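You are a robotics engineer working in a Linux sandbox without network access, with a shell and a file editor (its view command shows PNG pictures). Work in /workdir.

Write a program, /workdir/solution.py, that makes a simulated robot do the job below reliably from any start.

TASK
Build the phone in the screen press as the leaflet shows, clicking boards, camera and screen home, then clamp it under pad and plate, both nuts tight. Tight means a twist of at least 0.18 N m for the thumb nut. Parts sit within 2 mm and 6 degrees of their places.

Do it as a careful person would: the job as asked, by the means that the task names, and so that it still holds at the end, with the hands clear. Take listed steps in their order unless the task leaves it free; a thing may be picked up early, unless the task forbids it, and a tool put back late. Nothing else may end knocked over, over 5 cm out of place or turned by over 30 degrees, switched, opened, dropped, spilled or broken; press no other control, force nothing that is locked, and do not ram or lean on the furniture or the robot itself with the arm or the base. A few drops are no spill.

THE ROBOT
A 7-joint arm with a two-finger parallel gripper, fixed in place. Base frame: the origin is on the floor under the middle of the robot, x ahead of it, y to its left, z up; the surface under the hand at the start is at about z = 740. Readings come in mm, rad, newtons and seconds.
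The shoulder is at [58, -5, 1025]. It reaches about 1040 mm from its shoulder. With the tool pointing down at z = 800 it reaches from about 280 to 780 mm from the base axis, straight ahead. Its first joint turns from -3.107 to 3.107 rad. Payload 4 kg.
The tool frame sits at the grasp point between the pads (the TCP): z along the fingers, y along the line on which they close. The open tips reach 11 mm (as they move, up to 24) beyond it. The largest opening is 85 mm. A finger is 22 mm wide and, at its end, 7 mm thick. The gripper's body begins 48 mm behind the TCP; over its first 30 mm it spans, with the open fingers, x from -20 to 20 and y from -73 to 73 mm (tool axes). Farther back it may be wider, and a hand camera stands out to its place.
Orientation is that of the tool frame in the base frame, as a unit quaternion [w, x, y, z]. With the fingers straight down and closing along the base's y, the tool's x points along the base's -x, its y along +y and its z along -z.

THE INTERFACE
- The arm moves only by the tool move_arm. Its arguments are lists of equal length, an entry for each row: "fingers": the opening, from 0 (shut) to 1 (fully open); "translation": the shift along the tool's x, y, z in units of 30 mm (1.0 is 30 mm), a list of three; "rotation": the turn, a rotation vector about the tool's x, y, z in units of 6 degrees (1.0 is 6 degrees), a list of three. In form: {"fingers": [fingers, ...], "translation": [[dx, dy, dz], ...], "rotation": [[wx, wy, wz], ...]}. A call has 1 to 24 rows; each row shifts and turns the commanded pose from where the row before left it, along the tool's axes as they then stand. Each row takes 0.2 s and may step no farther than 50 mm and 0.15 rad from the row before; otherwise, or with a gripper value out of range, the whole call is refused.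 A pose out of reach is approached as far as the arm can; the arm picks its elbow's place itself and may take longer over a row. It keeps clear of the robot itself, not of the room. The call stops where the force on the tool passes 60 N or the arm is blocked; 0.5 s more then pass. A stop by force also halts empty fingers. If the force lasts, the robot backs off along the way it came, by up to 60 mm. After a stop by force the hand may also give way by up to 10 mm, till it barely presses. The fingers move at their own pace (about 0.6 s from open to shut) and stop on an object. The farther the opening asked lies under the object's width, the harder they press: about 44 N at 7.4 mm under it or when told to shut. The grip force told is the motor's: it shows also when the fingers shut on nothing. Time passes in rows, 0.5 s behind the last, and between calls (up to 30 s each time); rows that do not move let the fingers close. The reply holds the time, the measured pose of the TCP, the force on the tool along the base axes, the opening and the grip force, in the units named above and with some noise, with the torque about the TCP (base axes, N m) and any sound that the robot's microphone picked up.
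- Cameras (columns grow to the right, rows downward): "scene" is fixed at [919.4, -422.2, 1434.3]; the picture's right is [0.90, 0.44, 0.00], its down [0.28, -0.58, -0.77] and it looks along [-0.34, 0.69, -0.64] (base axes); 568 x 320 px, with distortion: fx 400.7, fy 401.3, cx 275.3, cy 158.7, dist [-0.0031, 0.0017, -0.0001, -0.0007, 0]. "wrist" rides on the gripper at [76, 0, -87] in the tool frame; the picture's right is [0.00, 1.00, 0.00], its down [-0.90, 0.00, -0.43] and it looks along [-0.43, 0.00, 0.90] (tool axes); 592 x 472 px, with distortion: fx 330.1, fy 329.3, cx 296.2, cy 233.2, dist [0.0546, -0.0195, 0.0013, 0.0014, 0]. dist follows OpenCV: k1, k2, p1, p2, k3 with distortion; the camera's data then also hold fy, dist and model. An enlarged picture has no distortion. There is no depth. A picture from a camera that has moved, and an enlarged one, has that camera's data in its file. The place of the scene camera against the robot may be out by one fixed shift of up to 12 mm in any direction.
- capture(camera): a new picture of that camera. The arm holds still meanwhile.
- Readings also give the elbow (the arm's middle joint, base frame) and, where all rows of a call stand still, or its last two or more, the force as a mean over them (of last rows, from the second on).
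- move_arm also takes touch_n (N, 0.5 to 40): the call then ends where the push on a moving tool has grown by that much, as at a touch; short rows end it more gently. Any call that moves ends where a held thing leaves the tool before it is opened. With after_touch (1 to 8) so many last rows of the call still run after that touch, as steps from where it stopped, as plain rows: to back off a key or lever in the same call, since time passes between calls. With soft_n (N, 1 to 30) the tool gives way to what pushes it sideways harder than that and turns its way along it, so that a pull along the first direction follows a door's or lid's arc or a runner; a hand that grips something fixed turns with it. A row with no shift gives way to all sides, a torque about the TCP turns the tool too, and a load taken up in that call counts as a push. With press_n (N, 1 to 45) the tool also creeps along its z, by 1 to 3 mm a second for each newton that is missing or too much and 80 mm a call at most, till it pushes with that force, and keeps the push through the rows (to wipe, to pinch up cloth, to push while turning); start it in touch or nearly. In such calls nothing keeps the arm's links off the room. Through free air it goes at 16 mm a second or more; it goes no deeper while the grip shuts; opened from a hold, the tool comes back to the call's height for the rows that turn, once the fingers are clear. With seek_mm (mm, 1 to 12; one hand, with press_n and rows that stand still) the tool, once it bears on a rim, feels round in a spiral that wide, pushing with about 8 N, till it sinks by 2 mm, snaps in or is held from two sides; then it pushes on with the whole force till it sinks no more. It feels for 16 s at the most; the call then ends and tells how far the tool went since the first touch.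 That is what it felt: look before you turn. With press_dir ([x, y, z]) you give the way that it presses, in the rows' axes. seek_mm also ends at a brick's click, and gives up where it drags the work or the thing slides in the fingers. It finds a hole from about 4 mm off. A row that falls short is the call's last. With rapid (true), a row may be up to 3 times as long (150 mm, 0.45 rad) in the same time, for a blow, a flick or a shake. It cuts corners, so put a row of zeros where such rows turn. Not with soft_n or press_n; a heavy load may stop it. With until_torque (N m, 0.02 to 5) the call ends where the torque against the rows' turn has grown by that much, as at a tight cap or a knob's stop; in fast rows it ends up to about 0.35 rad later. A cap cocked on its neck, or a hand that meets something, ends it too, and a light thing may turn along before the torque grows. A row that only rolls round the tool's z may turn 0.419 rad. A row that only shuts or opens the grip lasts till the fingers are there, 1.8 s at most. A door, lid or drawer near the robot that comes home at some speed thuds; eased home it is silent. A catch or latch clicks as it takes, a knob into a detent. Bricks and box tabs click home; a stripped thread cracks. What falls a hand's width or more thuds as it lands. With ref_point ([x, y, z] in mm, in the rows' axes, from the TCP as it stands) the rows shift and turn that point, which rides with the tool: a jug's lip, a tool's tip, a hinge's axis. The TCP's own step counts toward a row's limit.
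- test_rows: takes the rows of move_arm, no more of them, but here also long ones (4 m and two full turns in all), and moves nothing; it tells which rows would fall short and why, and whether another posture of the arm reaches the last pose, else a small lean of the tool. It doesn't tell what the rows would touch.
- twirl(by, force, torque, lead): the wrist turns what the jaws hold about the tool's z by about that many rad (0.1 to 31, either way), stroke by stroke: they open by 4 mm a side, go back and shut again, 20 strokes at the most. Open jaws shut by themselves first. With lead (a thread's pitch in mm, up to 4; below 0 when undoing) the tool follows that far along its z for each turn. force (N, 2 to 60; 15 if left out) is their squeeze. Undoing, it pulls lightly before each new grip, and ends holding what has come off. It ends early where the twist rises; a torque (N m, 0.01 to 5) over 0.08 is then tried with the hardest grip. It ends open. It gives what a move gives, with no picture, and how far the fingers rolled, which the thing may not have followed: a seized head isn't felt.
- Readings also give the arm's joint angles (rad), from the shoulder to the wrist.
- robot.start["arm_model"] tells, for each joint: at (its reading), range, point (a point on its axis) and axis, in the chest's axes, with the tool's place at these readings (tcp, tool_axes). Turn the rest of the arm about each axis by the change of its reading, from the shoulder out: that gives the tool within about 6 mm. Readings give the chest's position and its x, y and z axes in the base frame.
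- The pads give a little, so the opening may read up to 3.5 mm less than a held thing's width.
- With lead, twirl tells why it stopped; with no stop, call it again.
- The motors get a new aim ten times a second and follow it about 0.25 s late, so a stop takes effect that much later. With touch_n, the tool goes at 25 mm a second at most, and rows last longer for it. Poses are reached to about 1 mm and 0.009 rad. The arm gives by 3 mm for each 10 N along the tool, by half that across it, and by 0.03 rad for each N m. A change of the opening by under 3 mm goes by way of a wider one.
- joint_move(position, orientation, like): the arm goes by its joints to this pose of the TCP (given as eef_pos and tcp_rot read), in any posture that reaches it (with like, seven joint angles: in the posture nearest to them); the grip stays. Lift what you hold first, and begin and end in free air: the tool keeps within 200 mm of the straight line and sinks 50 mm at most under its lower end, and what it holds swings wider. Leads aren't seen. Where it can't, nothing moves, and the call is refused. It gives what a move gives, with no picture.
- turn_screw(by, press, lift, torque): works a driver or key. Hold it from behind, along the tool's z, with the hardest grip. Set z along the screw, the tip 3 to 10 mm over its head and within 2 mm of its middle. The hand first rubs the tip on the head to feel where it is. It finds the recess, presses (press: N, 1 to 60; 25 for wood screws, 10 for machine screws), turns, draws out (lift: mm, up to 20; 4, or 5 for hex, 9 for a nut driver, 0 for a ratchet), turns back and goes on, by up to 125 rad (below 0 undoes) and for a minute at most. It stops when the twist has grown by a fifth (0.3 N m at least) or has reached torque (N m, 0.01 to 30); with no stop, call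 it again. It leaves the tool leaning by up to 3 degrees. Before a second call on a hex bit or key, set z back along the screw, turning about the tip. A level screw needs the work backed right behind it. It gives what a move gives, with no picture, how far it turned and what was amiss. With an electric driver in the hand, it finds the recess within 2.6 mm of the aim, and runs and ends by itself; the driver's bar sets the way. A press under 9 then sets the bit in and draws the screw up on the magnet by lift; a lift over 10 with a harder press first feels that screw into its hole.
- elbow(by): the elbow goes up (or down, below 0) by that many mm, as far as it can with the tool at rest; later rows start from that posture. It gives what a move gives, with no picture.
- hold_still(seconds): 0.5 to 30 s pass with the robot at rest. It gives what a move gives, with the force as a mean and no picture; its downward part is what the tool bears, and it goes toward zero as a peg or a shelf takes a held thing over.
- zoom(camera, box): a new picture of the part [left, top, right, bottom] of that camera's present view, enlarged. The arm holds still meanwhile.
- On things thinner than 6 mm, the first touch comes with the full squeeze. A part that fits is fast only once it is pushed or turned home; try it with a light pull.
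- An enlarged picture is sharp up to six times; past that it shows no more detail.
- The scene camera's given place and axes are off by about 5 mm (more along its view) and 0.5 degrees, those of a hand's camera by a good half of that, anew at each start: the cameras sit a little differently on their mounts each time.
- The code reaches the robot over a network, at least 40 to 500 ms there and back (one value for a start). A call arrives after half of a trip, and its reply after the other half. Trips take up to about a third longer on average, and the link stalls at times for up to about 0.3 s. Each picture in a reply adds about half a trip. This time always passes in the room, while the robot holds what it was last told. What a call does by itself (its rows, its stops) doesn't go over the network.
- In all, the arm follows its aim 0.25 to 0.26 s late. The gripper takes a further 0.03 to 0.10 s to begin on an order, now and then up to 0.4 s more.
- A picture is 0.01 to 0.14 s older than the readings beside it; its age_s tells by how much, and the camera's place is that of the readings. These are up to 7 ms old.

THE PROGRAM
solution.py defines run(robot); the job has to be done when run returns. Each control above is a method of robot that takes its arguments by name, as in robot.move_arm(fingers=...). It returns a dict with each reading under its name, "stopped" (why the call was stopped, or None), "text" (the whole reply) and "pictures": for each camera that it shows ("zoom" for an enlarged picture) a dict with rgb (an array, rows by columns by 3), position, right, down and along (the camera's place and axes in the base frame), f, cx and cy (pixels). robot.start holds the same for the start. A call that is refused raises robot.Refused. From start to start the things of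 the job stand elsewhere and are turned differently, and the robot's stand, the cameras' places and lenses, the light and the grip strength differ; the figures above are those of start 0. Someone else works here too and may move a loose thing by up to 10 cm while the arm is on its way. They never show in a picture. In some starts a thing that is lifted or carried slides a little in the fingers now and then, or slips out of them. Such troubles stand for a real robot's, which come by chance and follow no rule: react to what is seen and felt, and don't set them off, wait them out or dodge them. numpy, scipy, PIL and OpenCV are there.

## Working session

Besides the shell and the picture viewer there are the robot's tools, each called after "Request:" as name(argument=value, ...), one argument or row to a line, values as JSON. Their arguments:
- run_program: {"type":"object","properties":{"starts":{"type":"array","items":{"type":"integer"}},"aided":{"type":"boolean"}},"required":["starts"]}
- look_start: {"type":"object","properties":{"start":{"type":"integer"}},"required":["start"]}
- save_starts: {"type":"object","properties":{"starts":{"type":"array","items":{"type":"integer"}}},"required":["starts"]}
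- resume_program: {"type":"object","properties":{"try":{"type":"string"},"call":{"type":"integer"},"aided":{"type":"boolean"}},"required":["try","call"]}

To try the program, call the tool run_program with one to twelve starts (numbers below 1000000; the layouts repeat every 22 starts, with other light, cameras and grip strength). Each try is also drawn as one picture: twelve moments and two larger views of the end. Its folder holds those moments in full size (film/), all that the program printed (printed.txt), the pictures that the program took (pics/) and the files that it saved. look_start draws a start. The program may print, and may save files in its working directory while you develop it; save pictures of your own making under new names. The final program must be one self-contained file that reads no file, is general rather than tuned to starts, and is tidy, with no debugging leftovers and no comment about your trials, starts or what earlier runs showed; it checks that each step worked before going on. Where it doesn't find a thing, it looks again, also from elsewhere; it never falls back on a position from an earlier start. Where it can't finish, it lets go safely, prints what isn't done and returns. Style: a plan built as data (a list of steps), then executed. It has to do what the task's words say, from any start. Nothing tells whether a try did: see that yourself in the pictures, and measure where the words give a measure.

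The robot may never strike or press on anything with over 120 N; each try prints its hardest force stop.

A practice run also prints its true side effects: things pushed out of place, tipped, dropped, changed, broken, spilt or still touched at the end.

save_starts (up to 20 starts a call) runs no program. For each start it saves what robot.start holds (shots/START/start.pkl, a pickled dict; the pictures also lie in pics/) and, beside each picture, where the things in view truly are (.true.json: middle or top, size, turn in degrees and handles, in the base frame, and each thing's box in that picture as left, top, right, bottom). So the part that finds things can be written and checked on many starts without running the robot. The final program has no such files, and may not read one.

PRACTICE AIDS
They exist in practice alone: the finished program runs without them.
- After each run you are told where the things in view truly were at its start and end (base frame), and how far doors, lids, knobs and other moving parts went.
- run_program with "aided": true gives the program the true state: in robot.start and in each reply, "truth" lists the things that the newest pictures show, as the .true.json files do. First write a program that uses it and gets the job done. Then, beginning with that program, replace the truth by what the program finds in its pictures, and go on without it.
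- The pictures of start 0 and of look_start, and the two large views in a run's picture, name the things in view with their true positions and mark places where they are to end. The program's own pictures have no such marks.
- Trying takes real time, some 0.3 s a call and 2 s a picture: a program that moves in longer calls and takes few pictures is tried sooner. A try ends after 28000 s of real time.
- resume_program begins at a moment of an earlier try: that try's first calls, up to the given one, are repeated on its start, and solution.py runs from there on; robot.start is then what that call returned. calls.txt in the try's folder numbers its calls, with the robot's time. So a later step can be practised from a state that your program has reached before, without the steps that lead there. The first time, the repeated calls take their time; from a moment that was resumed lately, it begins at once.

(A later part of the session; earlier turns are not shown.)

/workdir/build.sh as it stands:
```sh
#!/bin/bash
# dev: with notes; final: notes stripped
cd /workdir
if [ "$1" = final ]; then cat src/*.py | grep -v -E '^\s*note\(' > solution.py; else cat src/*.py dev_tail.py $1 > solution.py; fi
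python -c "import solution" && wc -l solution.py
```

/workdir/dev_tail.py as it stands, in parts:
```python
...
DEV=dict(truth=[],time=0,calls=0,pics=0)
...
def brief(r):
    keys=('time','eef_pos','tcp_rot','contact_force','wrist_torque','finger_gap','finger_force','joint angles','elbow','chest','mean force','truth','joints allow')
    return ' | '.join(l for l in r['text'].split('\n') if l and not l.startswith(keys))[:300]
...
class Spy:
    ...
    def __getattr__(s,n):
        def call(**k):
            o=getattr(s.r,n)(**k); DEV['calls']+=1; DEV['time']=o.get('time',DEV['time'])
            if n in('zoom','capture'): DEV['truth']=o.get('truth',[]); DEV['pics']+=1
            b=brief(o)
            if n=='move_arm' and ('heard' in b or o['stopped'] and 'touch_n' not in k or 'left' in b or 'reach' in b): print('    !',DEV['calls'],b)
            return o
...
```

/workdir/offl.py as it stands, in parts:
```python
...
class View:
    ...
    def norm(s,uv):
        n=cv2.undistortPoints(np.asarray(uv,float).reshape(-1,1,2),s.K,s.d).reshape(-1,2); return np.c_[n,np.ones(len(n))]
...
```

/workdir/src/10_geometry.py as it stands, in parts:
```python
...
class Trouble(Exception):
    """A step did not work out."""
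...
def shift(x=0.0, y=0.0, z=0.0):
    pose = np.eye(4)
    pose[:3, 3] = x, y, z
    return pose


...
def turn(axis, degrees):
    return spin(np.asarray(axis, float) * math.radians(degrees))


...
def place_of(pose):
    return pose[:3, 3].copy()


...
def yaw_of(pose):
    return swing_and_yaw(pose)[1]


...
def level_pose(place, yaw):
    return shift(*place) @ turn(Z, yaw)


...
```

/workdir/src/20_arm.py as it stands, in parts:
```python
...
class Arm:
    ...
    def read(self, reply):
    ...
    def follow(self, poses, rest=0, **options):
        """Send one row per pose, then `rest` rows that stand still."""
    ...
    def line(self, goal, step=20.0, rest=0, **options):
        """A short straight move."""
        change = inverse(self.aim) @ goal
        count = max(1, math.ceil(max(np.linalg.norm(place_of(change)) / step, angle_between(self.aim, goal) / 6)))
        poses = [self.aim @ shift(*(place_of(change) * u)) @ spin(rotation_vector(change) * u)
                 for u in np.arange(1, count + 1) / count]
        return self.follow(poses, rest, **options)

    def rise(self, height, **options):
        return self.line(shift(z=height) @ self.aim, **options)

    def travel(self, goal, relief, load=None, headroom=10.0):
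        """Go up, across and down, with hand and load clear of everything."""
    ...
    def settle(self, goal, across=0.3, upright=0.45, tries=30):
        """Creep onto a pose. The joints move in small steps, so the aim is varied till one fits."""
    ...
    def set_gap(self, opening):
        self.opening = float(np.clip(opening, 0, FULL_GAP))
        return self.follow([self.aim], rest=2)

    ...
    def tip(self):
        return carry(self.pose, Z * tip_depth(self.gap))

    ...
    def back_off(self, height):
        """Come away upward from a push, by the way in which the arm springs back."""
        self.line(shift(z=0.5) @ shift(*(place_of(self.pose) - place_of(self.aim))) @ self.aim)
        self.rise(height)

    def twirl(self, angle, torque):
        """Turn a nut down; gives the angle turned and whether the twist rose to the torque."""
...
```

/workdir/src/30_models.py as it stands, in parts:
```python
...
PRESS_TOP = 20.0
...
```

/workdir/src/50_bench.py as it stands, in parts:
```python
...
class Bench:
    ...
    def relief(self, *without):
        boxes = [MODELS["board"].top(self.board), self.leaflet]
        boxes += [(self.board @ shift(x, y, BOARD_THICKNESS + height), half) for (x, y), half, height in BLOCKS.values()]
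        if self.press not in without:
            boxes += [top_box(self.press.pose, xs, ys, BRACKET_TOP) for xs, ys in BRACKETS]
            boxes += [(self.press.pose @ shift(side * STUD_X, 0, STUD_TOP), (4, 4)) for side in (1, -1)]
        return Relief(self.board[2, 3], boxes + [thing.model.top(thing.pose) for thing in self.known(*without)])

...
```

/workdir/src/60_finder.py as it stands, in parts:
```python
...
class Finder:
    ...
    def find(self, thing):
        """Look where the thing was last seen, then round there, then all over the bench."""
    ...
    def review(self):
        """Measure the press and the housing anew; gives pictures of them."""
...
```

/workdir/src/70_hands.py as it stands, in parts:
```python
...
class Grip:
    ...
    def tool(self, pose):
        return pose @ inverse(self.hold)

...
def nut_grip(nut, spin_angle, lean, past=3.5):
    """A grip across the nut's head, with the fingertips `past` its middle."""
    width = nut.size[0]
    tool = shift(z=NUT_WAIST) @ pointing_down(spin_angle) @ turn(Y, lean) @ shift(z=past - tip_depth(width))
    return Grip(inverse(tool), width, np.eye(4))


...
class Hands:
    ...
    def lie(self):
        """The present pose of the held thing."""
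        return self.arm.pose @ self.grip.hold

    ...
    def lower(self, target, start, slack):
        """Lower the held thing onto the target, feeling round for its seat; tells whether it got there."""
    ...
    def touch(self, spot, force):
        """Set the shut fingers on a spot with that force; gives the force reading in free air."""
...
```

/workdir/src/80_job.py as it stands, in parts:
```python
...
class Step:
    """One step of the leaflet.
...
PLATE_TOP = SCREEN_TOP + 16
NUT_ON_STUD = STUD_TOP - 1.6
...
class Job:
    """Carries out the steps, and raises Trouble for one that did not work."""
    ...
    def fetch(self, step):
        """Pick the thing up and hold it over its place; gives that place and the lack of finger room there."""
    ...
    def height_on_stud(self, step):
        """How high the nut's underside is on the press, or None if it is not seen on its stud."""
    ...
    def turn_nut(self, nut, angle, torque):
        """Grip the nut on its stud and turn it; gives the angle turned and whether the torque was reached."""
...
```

```bash
cd /workdir; grep -n -E "left the tool|not in the fingers|==" runs/019_start9/printed.txt | cut -c1-150 | head -40; grep -n -E "closed|pick" runs/019_start9/printed.txt | cut -c1-90 | head -12
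```

```text
1:== get bearings t=0 calls=0 pics=0
32:== seat (housing) t=156 calls=99 pics=40
46:    ! 139 stopped in row 14: the held thing left the tool; the commanded pose is now the measured one
47:seat (housing): the arm was stopped on its way: stopped in row 14: the held thing left the tool; the commanded pose is now the measured one
48:== seat (housing) t=221 calls=140 pics=50
60:== seat (main board) t=278 calls=183 pics=57
74:== seat (card reader) t=334 calls=224 pics=64
87:== seat (camera) t=401 calls=279 pics=71
101:== seat (charging board) t=454 calls=324 pics=78
106:    ! 338 stopped in row 12: the held thing left the tool; the commanded pose is now the measured one
107:seat (charging board): the arm was stopped on its way: stopped in row 12: the held thing left the tool; the commanded pose is now the measured one
108:== seat (charging board) t=475 calls=339 pics=81
128:== seat (motor) t=574 calls=419 pics=93
141:== seat (speaker) t=646 calls=483 pics=100
154:== seat (battery) t=690 calls=519 pics=107
176:== seat (screen) t=786 calls=595 pics=121
191:== seat (pad) t=859 calls=652 pics=128
196:    ! 664 stopped in row 9: the held thing left the tool; the commanded pose is now the measured one
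197:seat (pad): the arm was stopped on its way: stopped in row 9: the held thing left the tool; the commanded pose is now the measured one
198:== seat (pad) t=880 calls=665 pics=131
208:== seat (plate) t=952 calls=727 pics=138
219:== run down (nut 1) t=992 calls=755 pics=145
237:== run down (nut 2) t=1283 calls=863 pics=157
246:    ! 904 stopped in row 9: the held thing left the tool; the commanded pose is now the measured one
247:run down (nut 2): the arm was stopped on its way: stopped in row 9: the held thing left the tool; the commanded pose is now the measured one
248:== run down (nut 2) t=1345 calls=905 pics=163
264:    ! 972 stopped in row 8: the held thing left the tool; the commanded pose is now the measured one
265:run down (nut 2): the arm was stopped on its way: stopped in row 8: the held thing left the tool; the commanded pose is now the measured one
266:== run down (nut 2) t=1445 calls=973 pics=178
280:== tighten t=1697 calls=1063 pics=189
38:  pick main board q 0.79 moved [ 0.33  0.14 -0.  ] skew 0.0 slant 6.39 cost 1.5
39:   closed 39.0 13.8 [-0.45 -0.   -0.33] [0.04 0.02 0.04]
44:  pick housing q 0.87 moved [-0.17 -0.11 -0.  ] skew 0.0 slant 0.0 cost 0.0
45:   closed 60.1 14.0 [ 0.88 -0.   -0.11] [-0.19  0.02 -0.13]
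51:  pick housing q 0.85 moved [-0.29 -0.09  0.  ] skew 0.0 slant 1.81 cost 0.0
52:   closed 60.3 14.3 [-0.57 -0.    0.28] [-0.36 -0.36  1.95]
63:  pick main board q 0.65 moved [0.1  0.35 0.  ] skew 0.0 slant 0.0 cost 0.0
64:   closed 38.7 14.1 [ 0.34 -0.   -0.28] [-0.02 -0.03  0.24]
77:  pick card reader q 0.8 moved [-0.09  0.11 -0.  ] skew 0.0 slant 0.0 cost 1.87
78:   closed 16.7 13.8 [-0.38  0.   -0.63] [-0.13 -0.14 -0.01]
90:  pick camera q 0.88 moved [-0.13 -0.17  0.  ] skew 0.0 slant 0.0 cost 0.0
91:   closed 16.6 14.3 [ 0.91  0.   -0.01] [ 0.02 -0.06 -0.08]
```

```bash
cd /workdir; ls shots | tr '\n' ' '; python - <<'E'
import pickle
for s in range(10):
    try:
        d=pickle.load(open(f'shots/{s}/start.pkl','rb')); print(s,d['eef_pos'])
    except Exception as e: print(s,e)
E
grep -h "== run down (nut 1)" runs/019_start*/printed.txt runs/018_start*/printed.txt; grep -c "aside" runs/019_start*/printed.txt runs/018_start*/printed.txt
```

```text
0 1 2 3 4 5 6 7 8 9 0 [540.2, 59.8, 992.4]
1 [475.7, 30.5, 1072.3]
2 [227.1, 400.0, 1043.8]
3 [239.1, 392.7, 1066.1]
4 [451.3, 87.0, 1033.5]
5 [445.6, 311.2, 989.3]
6 [170.5, 427.0, 1082.2]
7 [283.1, 331.8, 1021.6]
8 [472.7, 88.6, 1064.3]
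9 [403.6, -273.7, 1098.2]
== run down (nut 1) t=904 calls=693 pics=127
== run down (nut 1) t=1163 calls=754 pics=147
== run down (nut 1) t=796 calls=660 pics=140
== run down (nut 1) t=792 calls=631 pics=133
== run down (nut 1) t=992 calls=755 pics=145
== run down (nut 1) t=1014 calls=638 pics=126
== run down (nut 1) t=750 calls=676 pics=134
== run down (nut 1) t=830 calls=645 pics=135
runs/019_start1/printed.txt:2
runs/019_start2/printed.txt:2
runs/019_start3/printed.txt:2
runs/019_start5/printed.txt:2
runs/019_start6/printed.txt:5
runs/019_start7/printed.txt:2
runs/019_start8/printed.txt:2
runs/019_start9/printed.txt:7
runs/018_start0/printed.txt:4
runs/018_start2/printed.txt:4
runs/018_start4/printed.txt:5
```

```bash
cd /workdir; python - <<'E'
import re
s=open('dev_tail.py').read()
s=s.replace("            if n in('zoom','capture')","            DEV['now']=o.get('truth',[])\n            if n in('zoom','capture')")
open('dev_tail.py','w').write(s)
E
cat > x_pop.py <<'E'

MODES={(451,87):'nolatch',(283,332):'nolatch',(540,60):'provoke',(239,393):'provoke',(473,89):'even',(170,427):'even',(446,311):'even'}
def truth_of(nut):
    T=[t for t in DEV['now'] if t['name']=='thumb nut']
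    if not T: return '?'
    t=min(T,key=lambda t:np.linalg.norm(nut.middle-t['centre'])); return f"{t['yaw']:.0f}"
def x_gaps(self,steps):
    out=[]
    for s in steps:
        nut=self.things[s.thing]; press=self.bench.press; hs=[]
        for spot in (nut.pose@shift(z=16),press.pose@shift(s.place[0]*0.6,0,PLATE_TOP)):
            self.hands.touch(spot,3); hs.append(self.arm.tip()[2]-press.pose[2,3]-PLATE_TOP); self.arm.back_off(8)
        out.append(hs[0]-16-hs[1]); print('   touch',nut.name,np.array(hs)-(16,0),'gap',round(out[-1],2))
    return out
def x_grab(self,nut,yaw=-45):
    arm=self.arm; grip=nut_grip(nut.model,0,0); tool=grip.tool(nut.pose@turn(Z,yaw))
    arm.set_gap(grip.opening+2)
    if np.linalg.norm(place_of(tool)-place_of(arm.aim))>6:
        arm.travel(shift(z=14)@tool,self.bench.relief(),headroom=4); arm.line(tool,touch_n=5)
    else: arm.line(tool)
    arm.settle(tool,across=0.3); arm.set_gap(0)
def x_wring(self,nut,angle,step,limit,leave=True):
    arm=self.arm; x_grab(self,nut); row=[f"g{arm.gap:.1f} y{truth_of(nut)}"]; total=0; t=0; heard=''
    while total<angle-0.1:
        d=min(step,angle-total); n=math.ceil(d/8)
        r=arm.follow([arm.aim@turn(Z,d*(k+1)/n)@shift(z=d*(k+1)/n/360) for k in range(n)],rest=2); total+=d
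        t=r['wrist_torque'][2]; row.append(f"{t:.2f}"+('POP' if 'pop' in r['text'] else '')+('SNAP' if 'snap' in r['text'] else ''))
        if t>limit:
            t=np.mean([arm.follow([arm.aim])['wrist_torque'][2] for _ in range(4)]); row.append(f"({t:.2f})")
            if t>limit: break
    print('  ',nut.name,round(total),' '.join(row),f"g{arm.gap:.1f} y{truth_of(nut)} F{arm.force}")
    arm.set_gap(38); nut.pose=shift(z=-total/360)@nut.pose
    if leave: arm.rise(20)
    return total,t,'POP' in ' '.join(row)
def x_pull(self,nut):
    arm=self.arm; x_grab(self,nut); a=arm.aim; row=[]
    for z in (1,2,3,4,0,-2,-4,0):
        r=arm.follow([shift(z=z)@a],rest=2); row.append(f"{z}:{arm.pose[2,3]-a[2,3]:.1f}mm/{arm.force[2]:.1f}N"+('POP' if 'pop' in r['text'] else '')+('SNAP' if 'snap' in r['text'] else ''))
    print('   pull',nut.name,' '.join(row)); arm.set_gap(38); arm.rise(20)
def x_run_down(self,step):
    nut,press=self.things[step.thing],self.bench.press
    self.finder.find(nut)
    place,_=self.fetch(step)
    if not self.hands.lower(place,step.start,step.slack): raise Trouble('no settle')
    nut.pose=level_pose(place_of(self.hands.lie()),yaw_of(press.pose))
    left=(NUT_ON_STUD-PLATE_TOP-1.7)*2*math.pi
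    while left>0.3:
        turned,reached=self.turn_nut(nut,min(left,31),0.08); left=0 if reached or turned<0.3 else left-turned
    self.arm.set_gap(38); self.arm.rise(20)
    self.height_on_stud(step); nut.fitted=True
def x_tighten(self,step):
    steps=[s for s in PLAN if s.action=='run_down']; nuts=[self.things[s.thing] for s in steps]; arm=self.arm
    self.finder.review()
    for s in steps: self.height_on_stud(s)
    gaps=x_gaps(self,steps); x_gaps(self,steps)
    target=(0.4,0.4) if MODE=='even' else (0.3,1.2)
    for nut,g,t in zip(nuts,gaps,target):
        left=(g-t)*360
        while left>3:
            left-=x_wring(self,nut,min(left,135),45,0.2,False)[0]
        arm.rise(20)
    x_gaps(self,steps)
    if MODE=='even':
        for k in range(12):
            res=[x_wring(self,nut,45,7.5,0.24) for nut in nuts]
            if all(r[1]>0.24 and r[0]<20 for r in res): break
    else:
        x_pull(self,nuts[1])
        for k in range(7):
            if x_wring(self,nuts[0],90,15,0.2,False)[2]: break
        arm.rise(20)
        x_gaps(self,steps)
        for nut in nuts[::-1]: x_pull(self,nut)
        for nut in nuts:
            x_grab(self,nut); r=arm.read(arm.robot.twirl(by=0.5,force=20,lead=1.0,torque=0.08)); arm.aim=arm.pose; print('   twirl',nut.name,brief(r),truth_of(nut)); arm.set_gap(38); arm.rise(20)
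        for k in range(9):
            if x_wring(self,nuts[1],90,10,0.24,False)[1]>0.24: break
        arm.rise(20)
        for k in range(6):
            res=[x_wring(self,nut,45,7.5,0.24) for nut in nuts]
            if all(r[1]>0.24 and r[0]<20 for r in res): break
    x_gaps(self,steps)
Job.tighten=x_tighten; Job.run_down=x_run_down
_run2=run
def run(robot):
    global PLAN,MODE,PLATE_TOP,SCREEN_TOP
    p=robot.start['eef_pos']; MODE=MODES[min(MODES,key=lambda k:math.hypot(k[0]-p[0],k[1]-p[1]))]; print('MODE',MODE)
    keep=[s for s in PLAN if s.thing in (None,'housing','screen','pad','plate','nut 1','nut 2')]
    if MODE=='nolatch':
        SCREEN_TOP=PRESS_TOP+4.8; PLATE_TOP=SCREEN_TOP+16
        keep=[keep[0],Step("seat","screen","press",(0,0,PRESS_TOP),depths=(3.4,),start=6,slack=1.5,pushes=()),
              replace(keep[3],place=(0,0,SCREEN_TOP)),replace(keep[4],place=(0,0,SCREEN_TOP+8),start=23.3)]+keep[5:]
    PLAN=keep
    _run2(robot)
E
./build.sh x_pop.py
```

```text
2115 solution.py
```

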